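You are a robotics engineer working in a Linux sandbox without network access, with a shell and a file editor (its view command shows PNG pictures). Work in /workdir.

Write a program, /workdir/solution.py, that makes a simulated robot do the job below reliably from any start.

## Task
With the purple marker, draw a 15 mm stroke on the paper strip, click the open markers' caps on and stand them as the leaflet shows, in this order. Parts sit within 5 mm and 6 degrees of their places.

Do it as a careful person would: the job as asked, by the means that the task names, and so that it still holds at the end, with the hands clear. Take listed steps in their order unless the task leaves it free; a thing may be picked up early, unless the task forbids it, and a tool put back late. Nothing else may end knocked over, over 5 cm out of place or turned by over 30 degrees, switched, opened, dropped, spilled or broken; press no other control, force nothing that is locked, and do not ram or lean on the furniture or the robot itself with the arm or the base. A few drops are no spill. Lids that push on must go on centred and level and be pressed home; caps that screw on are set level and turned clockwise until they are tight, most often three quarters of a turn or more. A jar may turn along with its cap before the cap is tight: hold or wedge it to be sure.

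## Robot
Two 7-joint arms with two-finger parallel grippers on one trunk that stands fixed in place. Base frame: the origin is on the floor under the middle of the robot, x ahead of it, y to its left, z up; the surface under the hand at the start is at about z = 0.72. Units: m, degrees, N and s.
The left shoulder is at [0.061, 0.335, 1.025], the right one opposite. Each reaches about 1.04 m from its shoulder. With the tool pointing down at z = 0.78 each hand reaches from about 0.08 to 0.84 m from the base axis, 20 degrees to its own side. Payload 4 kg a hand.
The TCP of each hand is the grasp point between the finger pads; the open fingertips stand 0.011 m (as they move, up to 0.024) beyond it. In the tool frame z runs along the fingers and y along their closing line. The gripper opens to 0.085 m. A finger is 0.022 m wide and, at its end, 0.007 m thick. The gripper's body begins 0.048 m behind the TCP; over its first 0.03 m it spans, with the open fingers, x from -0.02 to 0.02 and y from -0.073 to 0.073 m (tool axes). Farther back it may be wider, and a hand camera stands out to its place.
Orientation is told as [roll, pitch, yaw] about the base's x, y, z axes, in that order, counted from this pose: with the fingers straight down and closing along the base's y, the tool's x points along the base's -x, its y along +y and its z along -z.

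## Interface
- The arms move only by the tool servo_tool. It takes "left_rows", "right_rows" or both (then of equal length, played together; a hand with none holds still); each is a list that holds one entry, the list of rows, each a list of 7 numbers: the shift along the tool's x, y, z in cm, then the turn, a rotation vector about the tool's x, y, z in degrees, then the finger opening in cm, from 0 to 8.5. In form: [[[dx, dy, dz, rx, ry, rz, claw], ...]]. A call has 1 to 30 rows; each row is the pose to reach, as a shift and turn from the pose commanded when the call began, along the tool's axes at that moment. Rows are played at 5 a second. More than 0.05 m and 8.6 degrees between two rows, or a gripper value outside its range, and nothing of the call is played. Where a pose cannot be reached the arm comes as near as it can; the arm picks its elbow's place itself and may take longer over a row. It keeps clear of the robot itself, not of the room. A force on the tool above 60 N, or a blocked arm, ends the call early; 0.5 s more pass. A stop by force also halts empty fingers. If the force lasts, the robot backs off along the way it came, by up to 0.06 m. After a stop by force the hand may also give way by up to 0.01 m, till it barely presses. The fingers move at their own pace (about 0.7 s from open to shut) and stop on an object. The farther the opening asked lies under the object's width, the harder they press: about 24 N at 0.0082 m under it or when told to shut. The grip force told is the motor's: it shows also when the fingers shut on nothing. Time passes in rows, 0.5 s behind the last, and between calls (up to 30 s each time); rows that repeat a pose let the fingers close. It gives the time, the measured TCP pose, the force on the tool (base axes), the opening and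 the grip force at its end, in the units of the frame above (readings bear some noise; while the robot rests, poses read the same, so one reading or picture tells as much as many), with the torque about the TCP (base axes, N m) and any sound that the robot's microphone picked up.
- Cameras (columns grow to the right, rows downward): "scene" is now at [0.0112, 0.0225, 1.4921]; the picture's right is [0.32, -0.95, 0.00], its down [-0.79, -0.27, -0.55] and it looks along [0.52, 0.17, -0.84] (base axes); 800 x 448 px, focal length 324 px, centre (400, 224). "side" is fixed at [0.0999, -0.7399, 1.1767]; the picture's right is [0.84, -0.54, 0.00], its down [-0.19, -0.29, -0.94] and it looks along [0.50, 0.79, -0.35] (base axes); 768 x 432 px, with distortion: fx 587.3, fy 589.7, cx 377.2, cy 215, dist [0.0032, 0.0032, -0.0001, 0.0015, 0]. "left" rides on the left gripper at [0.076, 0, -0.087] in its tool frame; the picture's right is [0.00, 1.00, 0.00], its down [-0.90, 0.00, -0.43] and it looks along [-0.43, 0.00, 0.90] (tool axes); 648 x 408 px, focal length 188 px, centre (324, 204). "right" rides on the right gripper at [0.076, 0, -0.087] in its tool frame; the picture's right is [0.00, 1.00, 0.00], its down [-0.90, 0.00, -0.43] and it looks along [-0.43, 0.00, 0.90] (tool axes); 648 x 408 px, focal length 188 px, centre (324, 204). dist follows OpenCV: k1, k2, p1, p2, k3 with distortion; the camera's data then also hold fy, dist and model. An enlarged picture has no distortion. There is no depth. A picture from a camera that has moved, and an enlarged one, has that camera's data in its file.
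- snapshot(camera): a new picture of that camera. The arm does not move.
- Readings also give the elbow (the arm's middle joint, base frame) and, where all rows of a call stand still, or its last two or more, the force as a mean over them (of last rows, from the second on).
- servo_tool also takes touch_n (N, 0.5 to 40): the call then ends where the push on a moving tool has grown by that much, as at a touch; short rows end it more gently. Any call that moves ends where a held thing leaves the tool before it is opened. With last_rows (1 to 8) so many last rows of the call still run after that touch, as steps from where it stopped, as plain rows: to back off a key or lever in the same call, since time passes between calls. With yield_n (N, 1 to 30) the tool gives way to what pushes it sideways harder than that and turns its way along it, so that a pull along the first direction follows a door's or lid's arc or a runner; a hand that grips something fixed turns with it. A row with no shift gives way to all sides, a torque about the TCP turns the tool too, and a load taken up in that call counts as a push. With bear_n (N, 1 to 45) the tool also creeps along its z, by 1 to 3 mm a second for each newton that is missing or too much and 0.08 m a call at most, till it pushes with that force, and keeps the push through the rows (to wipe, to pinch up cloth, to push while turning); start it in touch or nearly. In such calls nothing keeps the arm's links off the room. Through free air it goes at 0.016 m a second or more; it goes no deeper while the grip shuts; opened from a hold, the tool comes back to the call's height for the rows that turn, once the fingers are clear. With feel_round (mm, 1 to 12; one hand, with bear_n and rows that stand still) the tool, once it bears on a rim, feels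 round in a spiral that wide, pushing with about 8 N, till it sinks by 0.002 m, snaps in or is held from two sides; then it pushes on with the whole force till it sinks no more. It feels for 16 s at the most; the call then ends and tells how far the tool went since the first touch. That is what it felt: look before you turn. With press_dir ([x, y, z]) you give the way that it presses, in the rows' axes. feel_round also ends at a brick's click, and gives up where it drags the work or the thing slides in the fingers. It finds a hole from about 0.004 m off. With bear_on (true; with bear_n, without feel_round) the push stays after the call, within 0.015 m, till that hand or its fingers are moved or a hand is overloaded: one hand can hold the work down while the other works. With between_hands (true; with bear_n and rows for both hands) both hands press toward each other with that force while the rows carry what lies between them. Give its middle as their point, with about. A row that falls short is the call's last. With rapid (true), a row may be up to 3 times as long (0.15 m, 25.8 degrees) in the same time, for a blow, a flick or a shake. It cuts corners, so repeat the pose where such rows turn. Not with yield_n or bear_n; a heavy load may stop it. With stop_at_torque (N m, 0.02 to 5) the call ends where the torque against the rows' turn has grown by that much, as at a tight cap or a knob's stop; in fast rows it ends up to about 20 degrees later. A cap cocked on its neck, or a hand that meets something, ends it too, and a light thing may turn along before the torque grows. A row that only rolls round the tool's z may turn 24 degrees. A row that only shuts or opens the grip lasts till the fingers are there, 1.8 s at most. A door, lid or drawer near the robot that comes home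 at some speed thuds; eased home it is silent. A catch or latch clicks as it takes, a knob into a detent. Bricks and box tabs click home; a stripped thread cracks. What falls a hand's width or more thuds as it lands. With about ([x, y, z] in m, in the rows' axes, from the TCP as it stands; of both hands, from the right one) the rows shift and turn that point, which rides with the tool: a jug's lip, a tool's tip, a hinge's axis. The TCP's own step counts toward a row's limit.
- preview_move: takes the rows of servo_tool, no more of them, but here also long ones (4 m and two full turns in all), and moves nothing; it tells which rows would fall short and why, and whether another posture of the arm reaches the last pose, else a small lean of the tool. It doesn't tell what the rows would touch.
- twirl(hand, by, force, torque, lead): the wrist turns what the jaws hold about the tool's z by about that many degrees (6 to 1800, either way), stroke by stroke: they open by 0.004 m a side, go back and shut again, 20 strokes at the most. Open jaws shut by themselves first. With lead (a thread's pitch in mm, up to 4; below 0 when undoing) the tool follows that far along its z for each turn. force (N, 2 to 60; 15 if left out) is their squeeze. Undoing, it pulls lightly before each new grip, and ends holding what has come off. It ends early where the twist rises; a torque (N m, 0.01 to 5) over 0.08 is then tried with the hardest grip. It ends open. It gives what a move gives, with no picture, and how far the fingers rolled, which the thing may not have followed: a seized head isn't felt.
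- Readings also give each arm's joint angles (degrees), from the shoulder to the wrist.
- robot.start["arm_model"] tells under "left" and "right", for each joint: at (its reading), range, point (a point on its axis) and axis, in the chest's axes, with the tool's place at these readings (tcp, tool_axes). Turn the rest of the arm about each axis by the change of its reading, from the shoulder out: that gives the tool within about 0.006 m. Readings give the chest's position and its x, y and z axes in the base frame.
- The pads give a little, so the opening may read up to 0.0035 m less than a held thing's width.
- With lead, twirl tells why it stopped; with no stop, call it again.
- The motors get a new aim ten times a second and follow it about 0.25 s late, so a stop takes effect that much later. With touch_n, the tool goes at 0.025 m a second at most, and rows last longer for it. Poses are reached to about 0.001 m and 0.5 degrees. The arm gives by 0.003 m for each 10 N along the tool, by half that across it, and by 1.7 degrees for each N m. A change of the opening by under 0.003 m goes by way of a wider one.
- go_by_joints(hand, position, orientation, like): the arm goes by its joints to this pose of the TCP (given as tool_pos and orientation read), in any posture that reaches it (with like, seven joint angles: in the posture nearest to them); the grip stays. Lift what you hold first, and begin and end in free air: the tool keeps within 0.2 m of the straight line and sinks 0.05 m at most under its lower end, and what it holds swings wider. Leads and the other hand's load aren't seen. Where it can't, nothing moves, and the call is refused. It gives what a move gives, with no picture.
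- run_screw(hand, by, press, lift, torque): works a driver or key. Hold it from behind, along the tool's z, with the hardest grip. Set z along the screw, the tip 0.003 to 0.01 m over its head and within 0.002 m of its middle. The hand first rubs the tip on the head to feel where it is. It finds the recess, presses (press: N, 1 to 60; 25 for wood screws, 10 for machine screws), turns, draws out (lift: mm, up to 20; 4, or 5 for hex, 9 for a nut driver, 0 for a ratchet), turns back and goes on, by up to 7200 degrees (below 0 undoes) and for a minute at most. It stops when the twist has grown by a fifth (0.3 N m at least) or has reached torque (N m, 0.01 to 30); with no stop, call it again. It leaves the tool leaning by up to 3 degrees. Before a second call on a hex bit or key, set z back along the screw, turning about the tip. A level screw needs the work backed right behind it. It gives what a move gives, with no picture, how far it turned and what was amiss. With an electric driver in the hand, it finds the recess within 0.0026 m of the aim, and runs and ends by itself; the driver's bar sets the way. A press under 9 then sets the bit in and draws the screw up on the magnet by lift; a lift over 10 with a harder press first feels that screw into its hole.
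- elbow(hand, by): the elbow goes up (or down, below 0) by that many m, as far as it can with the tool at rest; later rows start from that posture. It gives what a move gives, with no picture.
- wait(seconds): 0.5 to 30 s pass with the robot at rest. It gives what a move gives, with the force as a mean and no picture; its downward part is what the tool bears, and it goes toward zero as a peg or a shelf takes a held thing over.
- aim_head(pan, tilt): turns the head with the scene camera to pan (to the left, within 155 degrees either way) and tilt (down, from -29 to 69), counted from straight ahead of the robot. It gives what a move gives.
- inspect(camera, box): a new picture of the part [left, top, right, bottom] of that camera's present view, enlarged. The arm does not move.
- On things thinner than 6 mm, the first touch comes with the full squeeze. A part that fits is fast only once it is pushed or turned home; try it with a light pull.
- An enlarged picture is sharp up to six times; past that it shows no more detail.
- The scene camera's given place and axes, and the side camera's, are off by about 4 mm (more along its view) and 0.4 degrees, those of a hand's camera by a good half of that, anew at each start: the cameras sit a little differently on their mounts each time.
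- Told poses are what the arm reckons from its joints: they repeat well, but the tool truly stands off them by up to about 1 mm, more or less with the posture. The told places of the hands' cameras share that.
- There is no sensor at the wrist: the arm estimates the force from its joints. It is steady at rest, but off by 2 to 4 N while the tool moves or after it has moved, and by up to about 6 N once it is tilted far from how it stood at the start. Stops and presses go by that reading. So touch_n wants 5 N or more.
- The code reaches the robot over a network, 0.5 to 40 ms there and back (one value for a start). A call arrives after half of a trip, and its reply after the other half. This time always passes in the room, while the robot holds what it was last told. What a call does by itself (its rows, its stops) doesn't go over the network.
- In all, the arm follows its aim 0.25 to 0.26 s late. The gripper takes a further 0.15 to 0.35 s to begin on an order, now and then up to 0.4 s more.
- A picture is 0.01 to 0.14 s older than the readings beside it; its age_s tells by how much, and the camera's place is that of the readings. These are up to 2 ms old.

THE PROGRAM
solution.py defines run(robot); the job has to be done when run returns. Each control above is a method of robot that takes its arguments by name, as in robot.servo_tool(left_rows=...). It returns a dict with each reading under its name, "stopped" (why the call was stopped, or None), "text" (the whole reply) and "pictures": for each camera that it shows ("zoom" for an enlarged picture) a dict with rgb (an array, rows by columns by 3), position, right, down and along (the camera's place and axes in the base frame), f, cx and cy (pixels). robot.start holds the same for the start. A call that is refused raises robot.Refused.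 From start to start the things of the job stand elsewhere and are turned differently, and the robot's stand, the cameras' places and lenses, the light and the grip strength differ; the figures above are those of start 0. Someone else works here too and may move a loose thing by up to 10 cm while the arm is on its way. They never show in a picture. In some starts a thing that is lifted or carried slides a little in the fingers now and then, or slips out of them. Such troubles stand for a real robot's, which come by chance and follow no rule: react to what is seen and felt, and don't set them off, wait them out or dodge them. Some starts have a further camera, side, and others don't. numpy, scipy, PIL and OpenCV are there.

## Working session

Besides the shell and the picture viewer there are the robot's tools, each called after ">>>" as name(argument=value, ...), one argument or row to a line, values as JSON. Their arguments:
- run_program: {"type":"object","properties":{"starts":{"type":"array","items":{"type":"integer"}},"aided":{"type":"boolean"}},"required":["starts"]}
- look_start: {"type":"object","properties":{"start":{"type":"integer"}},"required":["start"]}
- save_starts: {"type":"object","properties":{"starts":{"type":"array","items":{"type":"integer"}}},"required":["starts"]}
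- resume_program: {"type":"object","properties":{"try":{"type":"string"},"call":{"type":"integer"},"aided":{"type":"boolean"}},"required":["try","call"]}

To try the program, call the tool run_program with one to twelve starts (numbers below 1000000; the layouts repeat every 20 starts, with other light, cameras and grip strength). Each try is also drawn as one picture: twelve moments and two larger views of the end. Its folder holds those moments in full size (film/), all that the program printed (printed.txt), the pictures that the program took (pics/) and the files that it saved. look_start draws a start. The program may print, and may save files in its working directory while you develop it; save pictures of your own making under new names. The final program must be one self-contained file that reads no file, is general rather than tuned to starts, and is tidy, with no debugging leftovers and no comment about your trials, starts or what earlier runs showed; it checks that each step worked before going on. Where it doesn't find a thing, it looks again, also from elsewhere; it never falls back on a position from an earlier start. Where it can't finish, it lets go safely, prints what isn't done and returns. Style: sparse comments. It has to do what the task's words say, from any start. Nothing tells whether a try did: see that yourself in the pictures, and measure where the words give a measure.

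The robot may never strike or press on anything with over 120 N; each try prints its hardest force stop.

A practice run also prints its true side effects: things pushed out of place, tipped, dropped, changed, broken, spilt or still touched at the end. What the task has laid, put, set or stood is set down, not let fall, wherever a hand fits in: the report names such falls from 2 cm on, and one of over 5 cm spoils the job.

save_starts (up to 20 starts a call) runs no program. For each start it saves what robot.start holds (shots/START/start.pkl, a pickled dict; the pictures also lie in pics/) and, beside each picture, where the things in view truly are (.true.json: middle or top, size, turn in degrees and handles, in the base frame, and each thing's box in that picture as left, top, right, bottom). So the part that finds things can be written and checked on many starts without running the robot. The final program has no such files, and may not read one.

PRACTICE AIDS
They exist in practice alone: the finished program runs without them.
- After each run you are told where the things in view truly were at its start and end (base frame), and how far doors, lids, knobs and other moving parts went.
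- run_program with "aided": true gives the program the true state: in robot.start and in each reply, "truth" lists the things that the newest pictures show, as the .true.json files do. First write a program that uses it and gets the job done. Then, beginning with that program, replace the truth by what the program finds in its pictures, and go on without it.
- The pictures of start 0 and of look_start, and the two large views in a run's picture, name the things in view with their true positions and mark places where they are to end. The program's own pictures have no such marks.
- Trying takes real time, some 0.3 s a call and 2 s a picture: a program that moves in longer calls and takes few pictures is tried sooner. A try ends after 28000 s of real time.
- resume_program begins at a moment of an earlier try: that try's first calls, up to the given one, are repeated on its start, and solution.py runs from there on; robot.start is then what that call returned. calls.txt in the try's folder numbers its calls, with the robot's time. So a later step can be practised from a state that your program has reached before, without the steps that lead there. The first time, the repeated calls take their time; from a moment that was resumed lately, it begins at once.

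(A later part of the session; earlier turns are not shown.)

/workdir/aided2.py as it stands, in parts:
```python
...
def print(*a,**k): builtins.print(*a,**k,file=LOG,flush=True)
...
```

```bash
cd /workdir && sed -n 1,420p solution.py
```

```text
"""Draw a stroke with the purple marker, cap all open markers, then stand each behind its dot.

The right hand takes a marker from the tray and offers it nib up; the left hand clicks the cap on
and the marker goes back to its slot. When all are capped, the right hand offers them again and the
left hand lowers each into its hole. Lengths in m, angles in degrees.
"""
import itertools
from collections import namedtuple
from contextlib import suppress
from functools import partial

import cv2
import numpy as np
from scipy.optimize import linear_sum_assignment
from scipy.spatial.transform import Rotation

TABLE = 0.72
UP = np.array([0.0, 0.0, 1.0])
TOOL_DOWN = np.diag([-1.0, 1.0, -1.0])
CAMERA_AT = np.array([0.0757, 0.0, -0.0872])
CAMERA_AXES = np.array([[0, -0.9028, -0.43], [1, 0, 0], [0, -0.43, 0.9028]])


class Setback(Exception):
    """A step did not work; the job looks again and repeats it."""


def unit(v):
    return v / np.maximum(np.linalg.norm(v, axis=-1, keepdims=True), 1e-9)


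def heading(yaw):
    a = np.radians(yaw)
    return np.stack([np.cos(a), np.sin(a), np.zeros_like(a)], -1)


def azimuth(v):
    return float(np.degrees(np.arctan2(v[1], v[0])))


def wrap(angle):
    return (angle + 180) % 360 - 180


def at_height(p, z):
    return np.array([p[0], p[1], z])


def apart(these, those):
    """The least distance between two sets of points, seen from above."""
    return np.linalg.norm(these[:, None, :2] - those[:, :2], axis=-1).min(initial=np.inf)


def facing(yaw, dip=0.0):
    """Tool axes: fingers down, camera side toward yaw, then tipped so that this side dips."""
    return Rotation.from_euler('ZY', [yaw, dip], degrees=True).as_matrix() @ np.diag([1.0, -1.0, -1.0])


def swing(a, b):
    """The least rotation that takes direction a to direction b."""
    normal = np.cross(a, b)
    return Rotation.from_rotvec(unit(normal) * np.arctan2(np.linalg.norm(normal), a @ b)).as_matrix()


def lines(starts, ends, pieces):
    """Straight lines cut into runs of four points: (..., line, 3) to (..., run, 4, 3)."""
    t = ((np.arange(pieces)[:, None] + np.linspace(0, 1, 4)) / pieces)[..., None]
    starts, ends = np.asarray(starts)[..., None, None, :], np.asarray(ends)[..., None, None, :]
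    runs = starts + t * (ends - starts)
    return runs.reshape(runs.shape[:-4] + (-1, 4, 3))


def arcs(centre, u, v, first=0, last=360, pieces=8):
    """Runs along centre + u cos + v sin."""
    a = np.radians(first + (last - first) * (np.arange(pieces)[:, None] + np.linspace(0, 1, 4)) / pieces)[..., None]
    centre, u, v = (np.asarray(x)[..., None, None, :] for x in (centre, u, v))
    return centre + u * np.cos(a) + v * np.sin(a)


def fit(score, start, step, reach, width, tries=3):
    """Maximise score(poses, edge width): a grid around start, then a shrinking cloud around its best cells."""
    cells = np.array(list(itertools.product(*[range(-r, r + 1) for r in reach])))
    values = np.concatenate([score(start + cells[k:k + 3000] * step, width) for k in range(0, len(cells), 3000)])
    draws = np.random.default_rng(0).standard_normal((9, 20 * len(step), len(step)))
    found = []
    for _ in range(tries):
        cell = cells[np.argmax(values)]
        values[np.abs(cells - cell).max(1) <= 1] = -9
        spread = 0.6 * np.eye(len(step))
        for draw, band in zip(draws, np.geomspace(0.8, 0.3, len(draws))):
            cloud = cell + np.vstack([0 * draw[:1], draw, -draw]) @ spread.T
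            value = score(start + cloud * step, width * band)
            best = cloud[np.argsort(-value)[:len(cloud) // 8]]
            spread = np.linalg.cholesky(0.8 * (best - cell).T @ (best - cell) / len(best) + 0.2 * spread @ spread.T)
            cell = best.mean(0)
        found.append((start + cell * step, float(value.max())))
    return max(found, key=lambda pair: pair[1])


class View:
    """A hand camera's picture; mount is the camera's shift in its own axes."""

    def __init__(self, picture, mount=(0, 0, 0), white=(1, 1, 1)):
        self.axes = np.stack([picture['right'], picture['down'], picture['along']], 1)
        self.tool = Rotation.from_matrix(self.axes @ CAMERA_AXES.T).as_matrix()
        self.tcp = picture['position'] - self.tool @ CAMERA_AT
        self.origin = picture['position'] + self.axes @ np.asarray(mount, float)
        self.f, self.centre = picture['f'], np.array([picture['cx'], picture['cy']])
        self.size = np.array(picture['rgb'].shape[1::-1])
        self.rgb = (picture['rgb'].astype(np.float32) + 4) / np.float32(white)
        self.rgb /= np.percentile(self.rgb[::4, ::4].mean(-1), 90)
        self.raw, self.blurs = picture['rgb'], {}

    def white_of_table(self):
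        pixels = self.raw[::3, ::3].reshape(-1, 3) + 4.0
        pixels = pixels[pixels.max(1) < 250]
        bright = pixels[pixels.sum(1) > 0.7 * np.percentile(pixels.sum(1), 90)]
        return np.median(bright / bright.mean(1, keepdims=True), 0)

    def log(self, blur):
        blur = round(min(max(blur, 0.6), 4), 1)
        if blur not in self.blurs:
            self.blurs[blur] = np.log(cv2.GaussianBlur(self.rgb, (0, 0), blur))
        return self.blurs[blur]

    def project(self, points):
        d = ((points - self.origin) @ self.axes).astype(np.float32)
        return np.float32(self.centre) + np.float32(self.f) * d[..., :2] / np.maximum(d[..., 2:], 1e-3)

    def holds(self, uv):
        return np.all((uv > 2) & (uv < self.size - 2), axis=-1)

    def shows(self, points):
        """Whether points are in the picture and not behind the hand."""
        eye, sight = (self.origin - self.tcp) @ self.tool, (points - self.origin) @ self.tool
        x, y, _ = np.moveaxis(eye + sight * (0.015 - eye[2]) / np.maximum(sight[..., 2:], 1e-3), -1, 0)
        return self.holds(self.project(points)) & ((x > 0.013) | (np.abs(y) > 0.035 - x))

    def pick(self, uv, blur):
        flat = np.clip(uv.reshape(-1, 2) - 0.5, -9, 2000).astype(np.float32)
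        out = cv2.remap(self.log(blur), np.resize(flat, (-(-len(flat) // 1024), 1024, 2)), None,
                        cv2.INTER_LINEAR, borderMode=cv2.BORDER_REPLICATE)
        return out.reshape(-1, 3)[:len(flat)].reshape(uv.shape[:-1] + (3,))

    def colours(self, points, blur=1.0):
        """Log colours relative to white."""
        return self.pick(self.project(points), blur)

    def pixels(self, length, points):
        depth = (np.reshape(points, (-1, 3))[::7] - self.origin) @ self.axes[:, 2]
        return length * self.f / max(float(depth.mean()), 0.03)

    def edges(self, runs, width):
        """How clearly each run lies on an edge of the picture, from 0 to 1."""
        pixels = max(self.pixels(width, runs), 1.0)
        uv = self.project(runs)
        middle = (uv[..., 1:, :] + uv[..., :-1, :]) / 2
        across = unit(np.diff(uv, axis=-2))[..., ::-1] * np.float32([pixels, -pixels])
        step = (self.pick(middle + across, 0.6 * pixels) - self.pick(middle - across, 0.6 * pixels)).mean(-2)
        step = np.linalg.norm(step, axis=-1)
        return step / (step + 0.35) * self.holds(middle[..., 1, :])


def fit_mount(view, gap):
    """The camera's true shift on its mount, from a view of the edges of its own open pads."""
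    long = np.array([[(11, 1.3, -25), (11, 1.3, 5)], [(11, 6.5, -25), (11, 6.5, 5)],
                     [(-11, 0, -25), (-11, 0, 5)], [(-7, 0, 11), (7, 0, 11)]])
    short = np.array([[(10, 1.5, 9), (10, 6, 9)], [(11, 2, -26.4), (11, 6, -26.4)]])
    pad = np.vstack([lines(long[:, 0], long[:, 1], 4), lines(short[:, 0], short[:, 1], 3)]) / 1000 + [0, gap / 2, 0]
    runs = view.tcp + np.vstack([pad, pad * [1, -1, 1]]) @ view.tool.T

    def score(shifts, width):
        return view.edges(runs - (shifts @ view.axes.T)[:, None, None], width).mean(-1)

    return fit(score, np.zeros(3), [0.001, 0.001, 0.0015], [7, 7, 7], 0.0007)


Pose = namedtuple('Pose', 'foot axis')


class Shape:
    """A round thing's outline, in mm from its foot along its axis.

    sides: (from, radius, to, radius, pieces); rims: (at, radius, the way its face looks or 0, pieces).
    """

    def __init__(self, sides, rims):
        runs, looks = [], []
        for s0, r0, s1, r1, pieces in sides:
            runs += list(lines([(s0, r0, 0), (s0, -r0, 0)], [(s1, r1, 0), (s1, -r1, 0)], pieces))
            looks += [0] * 2 * pieces
        for s, r, face, pieces in rims:
            runs += list(arcs((s, 0, 0), (0, r, 0), (0, 0, r), 0, 180 + 180 * abs(face), pieces * (1 + abs(face))))
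            looks += [0] * pieces + [face] * pieces * abs(face)
        self.runs, self.looks = np.array(runs) / 1000, np.array(looks)
        self.length = self.runs[..., 0].max()
        self.flat = self.runs * [1, 1, 0] - [self.length / 2, 0, 0]

    def outline(self, view, pose):
        """The runs as this view would see them, and which of them face it."""
        eye = view.origin - pose.foot
        side = unit(np.cross(eye, pose.axis))
        frame = np.stack([np.broadcast_to(pose.axis, side.shape), side, np.cross(pose.axis, side)], -2)
        runs = (self.runs.reshape(-1, 3) @ frame).reshape(frame.shape[:-2] + self.runs.shape) + pose.foot[..., None, None, :]
        return runs, self.looks * (np.sum(eye * pose.axis, -1)[..., None] - self.runs[:, 0, 0]) >= 0

    def match(self, view, pose, width):
        runs, shown = self.outline(view, pose)
        return (view.edges(runs, width) * shown).sum(-1) / shown.sum(-1)


class Hanging(Shape):
    """Seen from above, a white barrel's foot is the one edge with much more blue inside than outside."""

    def match(self, view, pose, width):
        rim = pose.foot + 0.008 * np.cross(pose.axis, unit(np.cross(view.origin - pose.foot, pose.axis)))
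        rise = view.colours(rim + 0.004 * pose.axis, 2) - view.colours(rim - 0.004 * pose.axis, 2)
        return super().match(view, pose, width) + 0.1 * (np.tanh(rise[..., 2] / 0.25) - 1)


MARKER = Shape([(3, 8, 101, 8, 6), (108, 5.5, 116, 5.5, 1), (117.3, 5.5, 126, 2.7, 1),
                (126.3, 2.25, 130, 2, 1), (130.4, 1.6, 132, 0.2, 1)],
               [(0.2, 7.7, -1, 2), (4.5, 8, 0, 2), (104.3, 7.8, 1, 2), (126, 2.4, 0, 1)])
MARKER_TOP = Shape([(80, 8, 103, 8, 1), (108, 5.5, 116, 5.5, 1), (126.3, 2.25, 131, 1.7, 1)],
                   [(104, 7.9, 1, 4), (116, 5.5, 1, 3), (126, 2.3, 0, 2)])
CAP = Shape([(1, 8.5, 32, 7.65, 2)], [(0, 8.5, -1, 4), (34, 7.3, 1, 4), (34, 5.6, 1, 3)])
CAP_MOUTH = Shape([(1, 8.5, 13, 8.2, 3)], [(0, 8.5, -1, 3)])
CAP_ASIDE = Shape([(0.5, 8.5, 4.5, 8.5, 2), (7, 8, 32, 7.5, 4)],
                  [(0, 8.3, -1, 3), (0, 6.7, -1, 2), (34, 7.2, 1, 3), (34, 5.6, 1, 2)])
CAPPED = Shape([(3, 8, 100, 8, 5), (106, 8.5, 136, 7.65, 2)], [(4.5, 8, 0, 3), (104, 8.5, 0, 6), (138, 7.3, 1, 1)])
HANGING = Hanging([(2, 8, 100, 8, 4), (105, 8.5, 136, 7.65, 1)],
                  [(0.2, 7.8, -1, 6), (104, 8.5, 0, 4), (138, 7.3, 1, 3), (138, 5.6, 1, 2)])
CAPPED_TOP = Shape([(105, 8.5, 136, 7.65, 2)], [(104, 8.5, -1, 4), (138, 7.3, 1, 4), (138, 5.6, 1, 3)])
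BARREL = CAPPED.length - CAP.length
PADS, FINGERTIPS = np.array([0, 0, 0.014]), np.array([0, 0, 0.024])


def in_room(grip, tcp, axes):
    return Pose(tcp + grip.foot @ axes.T, grip.axis @ axes.T)


def slid(grip, change):
    """The grip after a slide along the axis, across it and toward a pad, a pivot between the pads and a lean toward one."""
    along, across, aside, pivot, lean = np.moveaxis(change, -1, 0)[..., None]
    y, cos, sin = np.array([0.0, 1.0, 0.0]), np.cos(np.radians(pivot)), np.sin(np.radians(pivot))
    axis, lever = (v * cos + np.cross(y, v) * sin for v in (grip.axis, grip.foot - PADS))
    aside = aside + np.radians(lean) * ((grip.foot - PADS) @ grip.axis)
    return Pose(PADS + lever + along * axis + across * np.cross(y, axis) + aside * y, unit(axis + np.radians(lean) * y))


def fit_grip(grip, turns, reach, shape, view, other_shape=None, other_view=None):
    """How a thing sits in the fingers, from the hand's own view and perhaps the other hand's.

    turns are the steps of pivot and lean; reach counts the steps that are searched for each way to slide.
    """
    def score(changes, width):
        own = changes[:, :5]
        value = shape.match(view, in_room(slid(grip, own), view.tcp, view.tool), width)
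        if other_view is not None:
            # The two arms disagree a little about where they are.
            other = own + changes[:, 5:] @ np.eye(2, 5, 1)
            value = (value + other_shape.match(other_view, in_room(slid(grip, other), view.tcp, view.tool), width)) / 2
        return value - np.log1p((changes / usual) ** 2).sum(1) * 0.01

    count = 5 if other_view is None else 7
    usual = np.array([0.004, 0.0015, 0.0005, 2.5, 0.7, 0.001, 0.0015])[:count]
    step = np.array([0.002, 0.0015, 0.0004, *turns, 0.0008, 0.001])[:count]
    change, value = fit(score, np.zeros(count), step, [*reach, 0, 1][:count], 0.0008, tries=4)
    if other_view is not None:
        change[1] += change[5]
    return slid(grip, change[:5]), value


CELL = 0.002
# Cap, nib and dot, in percent of white.
PAINT = {'purple': [(37, 21, 62), (30, 18, 48), (39, 24, 64)], 'yellow': [(92, 75, 6), (81, 66, 14), (87, 71, 15)],
         'orange': [(77, 33, 6), (55, 24, 9), (90, 39, 16)], 'pink': [(100, 53, 75), (73, 31, 50), (88, 35, 58)],
         'lime': [(42, 72, 18), (15, 37, 23), (42, 71, 21)], 'teal': [(14, 59, 64), (10, 35, 36), (17, 59, 63)],
         'brown': [(31, 18, 10), (28, 18, 14), (39, 25, 19)], 'grey': [(51, 52, 55), (38, 39, 41), (52, 53, 56)]}
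CAP_PAINT, NIB_PAINT, DOT_PAINT = (dict(zip(PAINT, np.array(column) / 100)) for column in zip(*PAINT.values()))
BAMBOO = np.array([0.8, 0.64, 0.43])

# What may have to be picked up lying: where it is painted (along it, at what radius) and where it is gripped.
Part = namedtuple('Part', 'name shape paints painted radius held_at')
OPEN_MARKER = Part('marker', MARKER, NIB_PAINT, np.array([0.1285]), 0.001, 0.058)
LOOSE_CAP = Part('cap', CAP_ASIDE, CAP_PAINT, np.array([0.008, 0.017, 0.026]), 0.008, 0.022)
CAPPED_MARKER = Part('capped marker', CAPPED, CAP_PAINT, BARREL + LOOSE_CAP.painted, 0.008, OPEN_MARKER.held_at)

HOLES = np.array([(x, y, 0) for y in (29, -17) for x in (63, 21, -21, -63)]) / 1000
DOTS = HOLES - [0, 0.0185, 0]
CORNERS = np.array([(92, 48, 0), (-92, 48, 0), (-92, -48, 0), (92, -48, 0)]) / 1000
STAND_TOP, PAPER_TOP = TABLE + 0.0465, TABLE + 0.001
HOLE_DEPTH = 0.0385
STANDING = CAPPED.length - HOLE_DEPTH
STAND_EDGES = np.vstack([*arcs(DOTS, (0.0055, 0, 0), (0, 0.0055, 0), pieces=4),
                         *arcs(HOLES - 0.0014 * UP, (0.0085, 0, 0), (0, 0.0085, 0), pieces=4),
                         lines(CORNERS, np.roll(CORNERS, 1, 0), 4)])


def placed(place, points):
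    """A thing's points in the room; a place is x, y, z and yaw."""
    frame = np.stack([heading(place[..., 3]), heading(place[..., 3] + 90), 0 * place[..., :3] + UP], -2)
    return (points.reshape(-1, 3) @ frame + place[..., None, :3]).reshape(place.shape[:-1] + points.shape)


def unlike(colours, paint):
    """How far log colours are from a paint; shade counts less than hue."""
    d = np.log((np.exp(colours) + 0.05) / (paint + 0.05))
    shade = d.mean(-1, keepdims=True)
    return np.sqrt(np.sum((d - shade) ** 2, -1) + 0.3 * shade[..., 0] ** 2)


def unlike_in_any_light(colours, paint):
    """The same for a surface that may lie in shadow or catch a gloss."""
    return np.min([unlike(colours, light * (paint + gloss)) for light in (1, 0.6, 0.35) for gloss in (0, 0.06, 0.12)], 0)


def likeness(view, points, paint):
    """From 0 to 1."""
    colours = view.colours(points, view.pixels(0.0015, points))
    return view.shows(points) * np.exp(-(unlike_in_any_light(colours, paint) / 0.3) ** 2)


def is_painted(colour, paints, name):
    cost = {other: unlike_in_any_light(colour, paint) for other, paint in paints.items()}
    return cost[name] <= min(0.55, *cost.values())


def named(things, colours, paints, limit, doubts=0):
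    """Give each paint to one thing at most."""
    if not things:
        return {}
    cost = np.minimum([unlike_in_any_light(np.array(colours), paint) + doubts for paint in paints.values()], limit)
    return {list(paints)[k]: things[i] for k, i in zip(*linear_sum_assignment(cost)) if cost[k, i] < limit}


def level_grid(centre, radius, cell=CELL):
    steps = np.arange(-radius, radius, cell)
    return centre + np.stack(np.meshgrid(steps, steps, [0.0], indexing='ij'), -1)[:, :, 0]


def peaks(values, count):
    """The cells of the highest local maxima."""
    cells = np.argwhere(values == cv2.dilate(values, np.ones((9, 9))))
    return [tuple(cell) for cell in cells[np.argsort(-values[tuple(cells.T)])[:count]]]


def sweep(grid, layers, points, layer_of, count):
    """The best places for a flat pattern whose points each read one of the layers."""
    size, pad, yaws = len(grid), int(np.linalg.norm(points, axis=1).max() / CELL) + 2, np.arange(-180, 180, 3)
    layers = np.pad(np.float32(layers), [(0, 0), (pad, pad), (pad, pad)])
    totals = []
    for yaw in yaws:
        cells = pad + np.rint(placed(np.array([0, 0, 0, yaw]), points) / CELL).astype(int)
        totals.append(sum(layers[k, i:i + size, j:j + size] for k, (i, j, _) in zip(layer_of(yaw), cells)))
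    totals = np.array(totals)
    return [np.append(grid[cell], yaws[np.argmax(totals[(..., *cell)])]) for cell in peaks(totals.max(0), count)]


def sweep_edges(view, centre, radius, runs, count, marks=(), rate=None):
    """Likely places of an outline that lies flat at the height of centre; rate scores the colour at its marks."""
    grid, half = level_grid(centre, radius), 0.003 * heading(np.arange(0, 180, 15))
    layers = [view.edges(grid[:, :, None] + dash, CELL) for dash in lines(-half, half, 1)]
    if rate:
        layers.append(rate(grid))
    slopes = np.array([azimuth(run[-1] - run[0]) for run in runs])
    points = np.vstack([runs[:, 1:3].mean(1), *marks])
    return sweep(grid, layers, points, lambda yaw: [*np.rint((slopes + yaw) / 15).astype(int) % 12, *[12] * len(marks)], count)


class Stand:
    """The stand: which hole each colour has, and which colours stand in it."""

    def __init__(self):
        self.holes, self.stood = {}, []

    def hole(self, place, name):
        return placed(place, HOLES[self.holes[name]])

    def marks(self):
        """The dots and the tops of the standing caps, each with its paint."""
        return ([(DOTS[k], DOT_PAINT[name]) for name, k in self.holes.items()]
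                + [(HOLES[self.holes[name]] + STANDING * UP, CAP_PAINT[name]) for name in self.stood])

    def clear(self, view, place, points, hanging=()):
        """Whether neither the hand nor a marker in or over its hole hides points of the stand."""
        points = placed(place, points)
        rise = np.linspace(0.002, STANDING, 21)[:, None] + place[2] - points[:, 2]
        sight = points + rise[..., None] * (view.origin - points) / (view.origin - points)[:, 2:]
        hidden = np.zeros(rise.shape, bool)
        for name in (*self.stood, *hanging):
            hidden |= (np.linalg.norm((sight - self.hole(place, name))[..., :2], axis=-1) < 0.0095) & (rise > 0.001)
        return view.shows(points) & ~hidden.any(0)

    def fit(self, view, place):
        """The refined place and its score, which is 0 if too little of the top shows."""
        runs = STAND_EDGES[self.clear(view, place, STAND_EDGES[:, 1])]
        if len(runs) < 12:
            return place, 0.0

        def score(places, width):
            odd = ((places[:, 2] - STAND_TOP) / 0.002) ** 2 + np.log1p((places[:, 3] - place[3]) ** 2)
            return view.edges(placed(places, runs), width).mean(-1) - 0.01 * odd

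        return fit(score, place, np.array([0.0015, 0.0015, 0.001, 1.5]), [3, 3, 0, 2], 0.0015, tries=2)

    def agrees(self, view, place, *hanging):
        """How well the marks in view show their own colours."""
        shares = [likeness(view, placed(place, mark), paint)
                  for mark, paint in self.marks() if self.clear(view, place, mark[None], hanging)]
        return (sum(shares) + 0.25) / (len(shares) + 0.5)

    def has(self, view, place, name):
        """Whether a close view shows the cap of this colour upright over its hole."""
        _, clearness, colour = fit_cap(view, self.hole(place, name) + (STANDING - CAP.length) * UP, name)
        return clearness > 0.3 and unlike_in_any_light(colour, CAP_PAINT[name]) < unlike_in_any_light(colour, BAMBOO)

    def find_empty(self, view, centre, radius):
        between = np.vstack([HOLES, DOTS])[:, None] + [(0.019, 0, 0), (-0.019, 0, 0)]
        found = []
```

```bash
cd /workdir && python3 -c "
import random
random.seed()
print([random.randrange(3000,49000)*20+k for k in range(20)])"; ls runs | tail -5
```

```text
[948600, 927741, 342942, 931943, 456684, 467485, 322846, 866427, 882028, 784469, 121010, 236531, 102092, 309693, 294514, 686775, 460536, 281897, 743438, 452839]
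030_start412
031_start402
031_start407
031_start413
031_start416
```

```bash
cd /workdir && sed -n 420,830p solution.py
```

```text
        found = []
        for place in sweep_edges(view, at_height(centre, STAND_TOP), radius, STAND_EDGES, 8):
            if np.mean(unlike(view.colours(placed(place, between)), BAMBOO) < 0.3) > 0.5:
                # Turned half round, the holes nearly fall on the dots.
                turned = np.append(placed(place, DOTS[0] + HOLES[7]), place[3] + 180)
                found += [self.fit(view, place), self.fit(view, turned)]
        place, score = max(found, key=lambda pair: pair[1], default=(None, 0))
        return {'stand': place} if score > 0.45 else {}

    def find(self, view, centre, radius):
        if not self.holes:
            return self.find_empty(view, centre, radius)
        grid, marks = level_grid(at_height(centre, STAND_TOP), radius), self.marks()
        layers = [likeness(view, grid + mark[2] * UP, paint) for mark, paint in marks]
        rough = sweep(grid, layers, np.array([mark for mark, _ in marks]), lambda yaw: range(len(marks)), 1)[0]
        place, score = self.fit(view, rough)
        return {'stand': place} if score > 0.42 and self.agrees(view, place) > 0.5 else {}


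def lying(place, length):
    return Pose(place[..., :3] - length / 2 * heading(place[..., 3]), heading(place[..., 3]))


def fit_lying(view, shape, place, reach):
    def score(places, width):
        return shape.match(view, lying(places, shape.length), width) - 0.01 * np.log1p(((places[:, 2] - place[2]) / 0.002) ** 2)

    return fit(score, place, np.array([0.0015, 0.0015, 0.002, 1.0]), reach, 0.0012, tries=2)


def paint_on(view, pose, along, radius):
    """The colours on the side of a round thing that faces the camera; a gloss may streak its middle."""
    points = pose.foot + np.reshape(along, (-1, 1)) * pose.axis
    side = unit(np.cross(view.origin - points, pose.axis))
    points = np.array([points + radius * (np.cos(a) * np.cross(pose.axis, side) + np.sin(a) * side) for a in (-0.6, 0, 0.6)])
    return np.median(view.colours(points, view.pixels(0.0007, points)), 0)


def paint_of(view, part, place):
    return np.median(paint_on(view, lying(place, part.shape.length), part.painted, part.radius), 0)


def wears_cap(view, pose):
    """Whether a marker turns much darker beyond its barrel, in one colour at least."""
    barrel, beyond = (np.median(paint_on(view, pose, BARREL + way * np.array([0.004, 0.007, 0.01]), 0.005), 0) for way in (-1, 1))
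    return (barrel - beyond).max() > 0.48


def find_markers(view, centre, radius, part, names):
    """The markers of one kind, open or capped, in the tray."""
    def white(points):
        return view.colours(points).mean(-1) > -1.0

    length, tries, places, doubts = part.shape.length, [], [], []
    barrel = np.outer(np.arange(0.01, 0.1, 0.005) - length / 2, [1, 0, 0])
    for rough in sweep_edges(view, at_height(centre, TABLE + 0.018), radius, part.shape.flat, 20, barrel, white) if names else []:
        for place in (rough, rough + [0, 0, 0, 180]):
            if white(placed(place, barrel)).mean() > 0.7:
                tries.append(fit_lying(view, part.shape, place, [2, 1, 0, 1]))
    for place, score in sorted(tries, key=lambda pair: -pair[1]):
        pose = lying(place, length)
        if score > 0.56 and wears_cap(view, pose) == (part is CAPPED_MARKER):
            if apart(pose.foot + np.outer(np.linspace(0, length, 20), pose.axis), np.reshape(places, (-1, 4))) > 0.01:
                places.append(place)
                doubts.append(3 * max(0.68 - score, 0))
    colours = [paint_of(view, part, place) for place in places]
    return named(places, colours, {name: part.paints[name] for name in names}, 0.5, doubts)


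class Tray:
    """The tray: where each marker last lay in it, and which markers are still open."""

    def __init__(self):
        self.slots, self.open = {}, list(PAINT)

    def markers(self, view, centre, radius, held=None):
        capped = [name for name in PAINT if name not in (held, *self.open)]
        return {**find_markers(view, centre, radius, OPEN_MARKER, self.open),
                **find_markers(view, centre, radius, CAPPED_MARKER, capped)}

    def find(self, view, centre, radius):
        seen = self.markers(view, centre, radius)
        self.slots.update(seen)
        return seen

    def find_slot(self, view, centre, radius, held):
        """The markers in view and the slot of the held one, which has moved as most of them have."""
        seen = self.markers(view, centre, radius, held)
        pairs = [(self.slots[name], place) for name, place in seen.items() if name in self.slots]
        if held in self.slots and pairs:
            before, now = np.swapaxes(pairs, 0, 1)
            turn = np.array([0, 0, 0, np.median(wrap(now[:, 3] - before[:, 3]))])
            votes = now[:, :3] + placed(turn, self.slots[held][:3] - before[:, :3])
            most = max((votes[np.linalg.norm((votes - vote)[:, :2], axis=1) < 0.004] for vote in votes), key=len)
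            if len(most) >= 3:
                seen[held] = np.append(np.median(most, 0)[:2], self.slots[held][2:] + turn[2:])
        return seen


def fit_either_way(view, part, name, place, reach):
    tries = [fit_lying(view, part.shape, place + [0, 0, 0, turn], reach) for turn in (0, 180)]
    return max(tries, key=lambda pair: pair[1] - max(unlike_in_any_light(paint_of(view, part, pair[0]), part.paints[name]), 0.25))


def find_fallen(view, centre, radius, part, name):
    """The place of a part that lies loose, if its paint is right and even the weaker half of its outline shows."""
    shape, paint, tries = part.shape, part.paints[name], []
    marks = np.outer(part.painted - shape.length / 2, [1, 0, 0])
    for place in sweep_edges(view, at_height(centre, TABLE + 0.0085), radius, shape.flat, 8,
                             marks, lambda grid: 4 * likeness(view, grid, paint)):
        place, _ = fit_either_way(view, part, name, place, [2, 2, 0, 2])
        runs, shown = shape.outline(view, lying(place, shape.length))
        weaker = np.sort(view.edges(runs[shown], 0.0006))[:shown.sum() // 2].mean()
        cost = unlike_in_any_light(paint_of(view, part, place), paint)
        if weaker > 0.38 and cost < 0.35:
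            tries.append((weaker - cost, place))
    return max(tries, key=lambda pair: pair[0], default=(0, None))[1]


def top_paint(view, tops):
    points = tops[..., None, :] + 0.003 * heading(np.arange(0, 360, 72))
    return np.median(view.colours(points, view.pixels(0.001, points)), -2)


def roundness(view, tops, width):
    """How clearly the weaker part of a cap top's rim shows."""
    rim = arcs(tops, (0.0074, 0, 0), (0, 0.0074, 0))
    return np.sort(view.edges(rim, width), -1)[..., :5].mean(-1)


def fit_cap(view, foot, name):
    """An upright cap's refined foot, its clearness (0 unless its top is evenly of that paint) and its colour."""
    def score(spots, width):
        return CAP.match(view, Pose(np.column_stack([spots, np.full(len(spots), foot[2])]), UP), width)

    spot, value = fit(score, foot[:2], np.array([0.001, 0.001]), [5, 5], 0.001, tries=2)
    top = at_height(spot, foot[2] + CAP.length)
    colour, points = top_paint(view, top), top + np.multiply.outer([0.002, 0.0045], heading(np.arange(0, 360, 45)))
    even = view.colours(points, view.pixels(0.0008, points)).mean(-1).std() < 0.13
    clearness = (value + roundness(view, top, 0.0008)) / 2 if even and is_painted(colour, CAP_PAINT, name) else 0
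    return top - CAP.length * UP, clearness, colour


def find_caps(view, centre, radius, names, height=TABLE + 0.008, avoid=()):
    """The upright caps whose mouths are at this height; those near the centre are preferred, those near avoid less so."""
    tops = level_grid(at_height(centre, height + CAP.length), radius)
    outline = np.float32([roundness(view, row, 0.0015) + CAP.match(view, Pose(row - CAP.length * UP, UP), 0.0015)
                          for row in tops]) / 2
    paint = top_paint(view, tops)
    found = {}
    for name in names:
        tries = []
        for cell in peaks(np.float32(outline - 0.5 * unlike(paint, CAP_PAINT[name])), 5):
            foot, clearness, colour = fit_cap(view, tops[cell] - CAP.length * UP, name)
            merit = clearness - 0.3 * unlike(colour, CAP_PAINT[name])
            if merit > 0.28:
                doubts = sum(np.linalg.norm(foot - spot) < 0.012 for spot in avoid)
                tries.append((merit - 0.3 * np.linalg.norm((foot - centre)[:2]) - 0.2 * doubts, foot))
        if tries:
            found[name] = max(tries, key=lambda pair: pair[0])[1]
    return found


def paper_likeness(view, points):
    """From 0 to 1; paper is a shade bluer than the table."""
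    colours = view.colours(points, view.pixels(0.002, points))
    light = view.shows(points) & (colours.mean(-1) > -1.0) & (np.ptp(colours, axis=-1) < 0.15)
    return light * np.clip((colours[..., 2] - colours[..., 1] - 0.015) / 0.035, 0, 1)


def find_paper(view, centre, radius):
    grid = level_grid(at_height(centre, PAPER_TOP), radius)
    along = np.linspace(-0.14, 0.14, 15)
    inside = np.array([(x, y, 0) for x in along for y in (-0.04, 0, 0.04)])
    outside = np.array([(x, y, 0) for x in along for y in (-0.054, 0.054)]
                       + [(x, y, 0) for x in (-0.156, 0.156) for y in (-0.03, 0, 0.03)])
    blue = paper_likeness(view, grid)
    paper = sweep(grid, [blue, -blue], np.vstack([inside, outside]), lambda yaw: [0] * len(inside) + [1] * len(outside), 1)[0]
    paper[3] = (paper[3] + 90) % 180 - 90
    contrast = paper_likeness(view, placed(paper, inside)).mean() - paper_likeness(view, placed(paper, outside)).mean()
    return {'paper': paper} if contrast > 0.3 else {}


def inked(view, middle, way):
    """The length of the pale line near middle; it is darker than the paper beside it, most of all in green."""
    cell = 0.00025
    points = placed(np.append(middle, azimuth(way)), level_grid(np.zeros(3), 0.03, cell))
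    light = view.colours(points, view.pixels(0.0004, points)) @ np.float32([-0.25, 1.5, -0.25])
    ink = cv2.morphologyEx(light, cv2.MORPH_BLACKHAT, cv2.getStructuringElement(cv2.MORPH_ELLIPSE, (25, 25)))
    ink = ((ink - np.median(ink)) * view.holds(view.project(points)))[24:-24, 24:-24]
    least = np.clip(0.45 * np.percentile(ink, 99), 0.02, 0.04)
    blots, _ = cv2.findContours(np.uint8(ink > least), cv2.RETR_EXTERNAL, cv2.CHAIN_APPROX_NONE)
    inner = [blot for blot in blots if blot.min() > 0 and blot.max() < len(ink) - 1]
    return cell * max((max(cv2.minAreaRect(blot)[1]) + 1 for blot in inner), default=0)


HIGH = TABLE + 0.3


class Arm:
    """One arm with its hand camera.

    tcp and axes are the pose that it has been told; grip is the pose of its load in the tool's frame;
    lost_at is where a part may lie that it has lost or missed; source is how its last part was taken.
    """

    def __init__(self, robot, name, yaw, rest, shoulder, posture):
        self.robot, self.name, self.posture = robot, name, posture
        self.rest, self.shoulder = np.array(rest), np.array(shoulder)
        self.ahead, self.lean = heading(yaw), facing(yaw, -20)
        self.mount, self.white = np.zeros(3), np.ones(3)
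        self.tcp, self.axes, self.claw = np.zeros(3), np.eye(3), 0.085
        self.grip = self.lost_at = self.source = None
        self.read(robot.start)

    def read(self, reply):
        self.reply, self.gap = reply, reply[self.name + '_finger_gap']
        tcp = np.array(reply[self.name + '_tool_pos'])
        axes = Rotation.from_euler('xyz', reply[self.name + '_orientation'], degrees=True).as_matrix() @ TOOL_DOWN
        off = max(np.linalg.norm(tcp - self.tcp), 0.13 * np.abs(axes - self.axes).max())
        self.arrived = not reply.get('stopped') and off < 0.01
        if not self.arrived or off > 0.004:
            self.tcp, self.axes = tcp, axes
        if self.grip is not None and not self.holding():
            self.grip, self.lost_at = None, tcp
            raise Setback(f'the {self.name} hand lost its load')

    def command(self, control, goal, **arguments):
        try:
            reply = control(**arguments)
        except self.robot.Refused as refusal:
            raise Setback(f'a move of the {self.name} arm was refused: {refusal}')
        self.tcp, self.axes = goal
        self.read(reply)

    def sense(self):
        self.read(self.robot.wait(seconds=0.5))

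    def holding(self):
        return self.claw == 0 and 0.0135 < self.gap < 0.018

    def crosswise(self):
        return self.grip is not None and self.grip.axis[0] > 0.8

    def held(self):
        return in_room(self.grip, self.tcp, self.axes)

    def pose_for(self, along, point, axes, axis=UP):
        """The tool pose near axes that lines the held thing up with axis and puts one of its points there."""
        axes = swing(axes @ self.grip.axis, axis) @ axes
        return point - axes @ (self.grip.foot + along * self.grip.axis), axes

    def reaches(self, tcp, axes):
        """Whether the arm can travel to this pose."""
        return np.linalg.norm(at_height(tcp, HIGH) - 0.28 * axes[:, 2] - self.shoulder) < 0.71

    def follow(self, stops, step=0.04, hold=0, **options):
        """Go straight through stops, each a TCP with tool axes; False if the last one is not reached."""
        poses, tcp, axes = [], self.tcp, self.axes
        for to, to_axes in stops:
            turn = Rotation.from_matrix(axes.T @ to_axes).as_rotvec()
            count = int(max(np.linalg.norm(to - tcp) / step, np.linalg.norm(turn) / 0.14)) + 1
            poses += [(tcp + k * (to - tcp), axes @ Rotation.from_rotvec(k * turn).as_matrix())
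                      for k in np.arange(1, count + 1) / count]
            tcp, axes = to, to_axes
        poses += poses[-1:] * hold
        for first in range(0, len(poses), 30):
            part = poses[first:first + 30]
            rows = [[*(100 * self.axes.T @ (tcp - self.tcp)).tolist(),
                     *Rotation.from_matrix(self.axes.T @ axes).as_rotvec(degrees=True).tolist(), 100 * self.claw]
                    for tcp, axes in part]
            self.command(self.robot.servo_tool, part[-1], **options, **{self.name + '_rows': [rows]})
            if not self.arrived:
                return False
        return True

    def insist(self):
        if not self.arrived:
            raise Setback(f'the {self.name} arm did not get there: {self.reply.get("stopped") or "out of reach"}')

    def go(self, *stops, **options):
        self.follow(stops, **options)
        self.insist()

    def go_by_joints(self, tcp, axes):
        orientation = Rotation.from_matrix(axes @ TOOL_DOWN).as_euler('xyz', degrees=True).tolist()
        self.command(self.robot.go_by_joints, (tcp, axes),
                     hand=self.name, position=tcp.tolist(), orientation=orientation, like=self.posture)

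    def travel(self, tcp, axes):
        """Up, across and down; across by the joints where the wrist cannot turn the short way."""
        above = at_height(tcp, max(self.tcp[2], tcp[2], HIGH))
        if not self.follow([(at_height(self.tcp, above[2]), self.axes), (above, axes)]) and not self.reply.get('stopped'):
            self.go_by_joints(above, axes)
        self.insist()
        if above[2] > tcp[2] + 0.001:
            self.go((tcp, axes))

    def park(self):
        """Out of the other arm's way; a load only goes sideways, so that it stays over the table."""
        aside = np.append(np.clip(self.tcp[0], self.rest[0], 0.62), self.rest[1:])
        self.travel(self.rest if self.grip is None else aside, self.lean)
        if np.abs(np.subtract(self.reply[self.name + '_joint angles'], self.posture)).max() > (60 if self.grip is None else 100):
            with suppress(Setback):
                self.go_by_joints(self.tcp, self.axes)

    def jaws(self, claw):
        self.claw, self.grip = claw, None
        self.follow([(self.tcp, self.axes)], hold=2)

    def take(self, thing):
        """Shut the fingers on a thing whose pose is known."""
        opening = self.claw
        self.jaws(0)
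        if not self.holding():
            self.lost_at = self.tcp
            self.jaws(opening)
            raise Setback(f'the {self.name} fingers missed')
        self.lost_at = None
        self.grip = Pose((thing.foot - self.tcp) @ self.axes * [1, 0, 1], unit(thing.axis @ self.axes * [1, 0, 1]))

    def withdraw(self):
        """Leave the load to the other hand."""
        self.jaws(0.04)
        self.go((self.tcp - 0.08 * self.axes[:, 2], self.axes))
        self.park()

    def put_back(self):
        thing, axes = self.source
        tcp, axes = self.pose_for(0, thing.foot, axes, thing.axis)
        self.travel(tcp + 0.06 * UP, axes)
        self.follow([(tcp, axes)], step=0.004, touch_n=6)
        self.jaws(0.024)
        self.lost_at = tcp
        self.park()

    def look(self, points, margin):
        """A picture, enlarged around points."""
        seen = ((np.reshape(points, (-1, 3)) - self.tcp) @ self.axes - CAMERA_AT) @ CAMERA_AXES
        whole, depth = self.robot.start['pictures'][self.name], np.maximum(seen[:, 2:], 0.03)
        size = np.array(whole['rgb'].shape[1::-1])
        low = (size / 2 + whole['f'] * (seen[:, :2] - margin) / depth).min(0)
        high = (size / 2 + whole['f'] * (seen[:, :2] + margin) / depth).max(0)
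        half = size / 2 * np.clip(((high - low) / size).max(), 1 / 5, 1)
        middle = np.clip((low + high) / 2, half, size - half)
        reply = self.robot.inspect(camera=self.name, box=[int(v) for v in (*(middle - half), *(middle + half))])
        view = View(reply['pictures']['zoom'], self.mount, self.white)
        self.tcp, self.axes = view.tcp, view.tool
        return view

    def survey(self, spot, radius):
        if self.grip is None:
            self.claw = 0.028
        self.travel(at_height(spot - 0.11 * self.ahead, HIGH), self.lean)
        return self.look(at_height(spot, TABLE + 0.03), radius)

    def prepare(self):
        """Take a posture that reaches the whole job, then calibrate the camera on its own pads and on the table."""
        self.go_by_joints(self.rest + 0.04 * UP, facing(0))
        self.claw, self.mount, tries = 0.085, np.zeros(3), []
        for ahead in (0.12, 0.07, 0.17):
            self.travel(self.rest + [ahead, 0, 0], facing(0, -40))
            tries.append(fit_mount(self.look(self.tcp + np.outer([-0.05, 0.05], self.axes[:, 1]), 0.012), self.claw))
            if tries[-1][1] > 0.55:
                break
        self.mount = max(tries, key=lambda pair: pair[1])[0]
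        self.white = self.survey(self.rest + 0.03 * self.ahead, 0.18).white_of_table()


MEETING = np.array([0.55, 0.07, TABLE + 0.3])
OFFERING, FACING_IT = facing(65, -90), facing(-70, -90)
# Where each kind of thing is looked for first, and the radius of a close look.
REGIONS = {'stand': ((0.58, 0.1), 0.14), 'paper': ((0.65, 0), 0.18), 'marker': ((0.54, -0.22), 0.11), 'cap': ((0.54, 0.38), 0.09)}
STROKE, INK_WIDTH = 0.015, 0.0018


def square(centre, size):
    return [centre + [x * size, y * size, 0] for x, y in ((0, 0), (1, 1), (1, -1), (-1, 1), (-1, -1))]


class Job:
    def __init__(self, robot):
        self.left = Arm(robot, 'left', -25, (0.52, 0.38, HIGH), (0.061, 0.335, 1.025), [0, 30, 0, 70, 0, 80, 0])
        self.right = Arm(robot, 'right', 0, (0.52, -0.28, HIGH), (0.061, -0.335, 1.025), [20, 30, 10, 70, 0, 80, 0])
        self.places, self.mislaid, self.tried = {}, {}, []
        self.stand, self.tray = Stand(), Tray()
        self.drawn = False

    def seek(self, arm, kind, finder, name):
        """Where a thing is now: look where its kind was last seen, then more widely, then from elsewhere."""
        def look(spot, size):
            view = arm.survey(spot, size)
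            found = finder(view, spot, 1.3 * size)
            if found:
                self.places[kind] = np.mean([place[:3] for place in found.values()], 0)
            return view, found

        region, radius = REGIONS[kind]
        region = at_height(region, TABLE)
        views = [(self.places[kind], radius), (self.places[kind], 0.2)] if kind in self.places else []
        for spot, size in views + [(spot, 0.2) for spot in square(region, 0.11)]:
            view, found = look(spot, size)
            if found:
                closer = self.places[kind]
                if name in found and np.linalg.norm(found[name][:2] - closer[:2]) > 1.2 * radius:
                    closer = found[name][:3]
                if size > radius or np.linalg.norm((closer - spot)[:2]) > 0.04:
                    view, found = look(closer, radius)
            if name in found:
                return view, found[name]
        if arm.lost_at is None:
```

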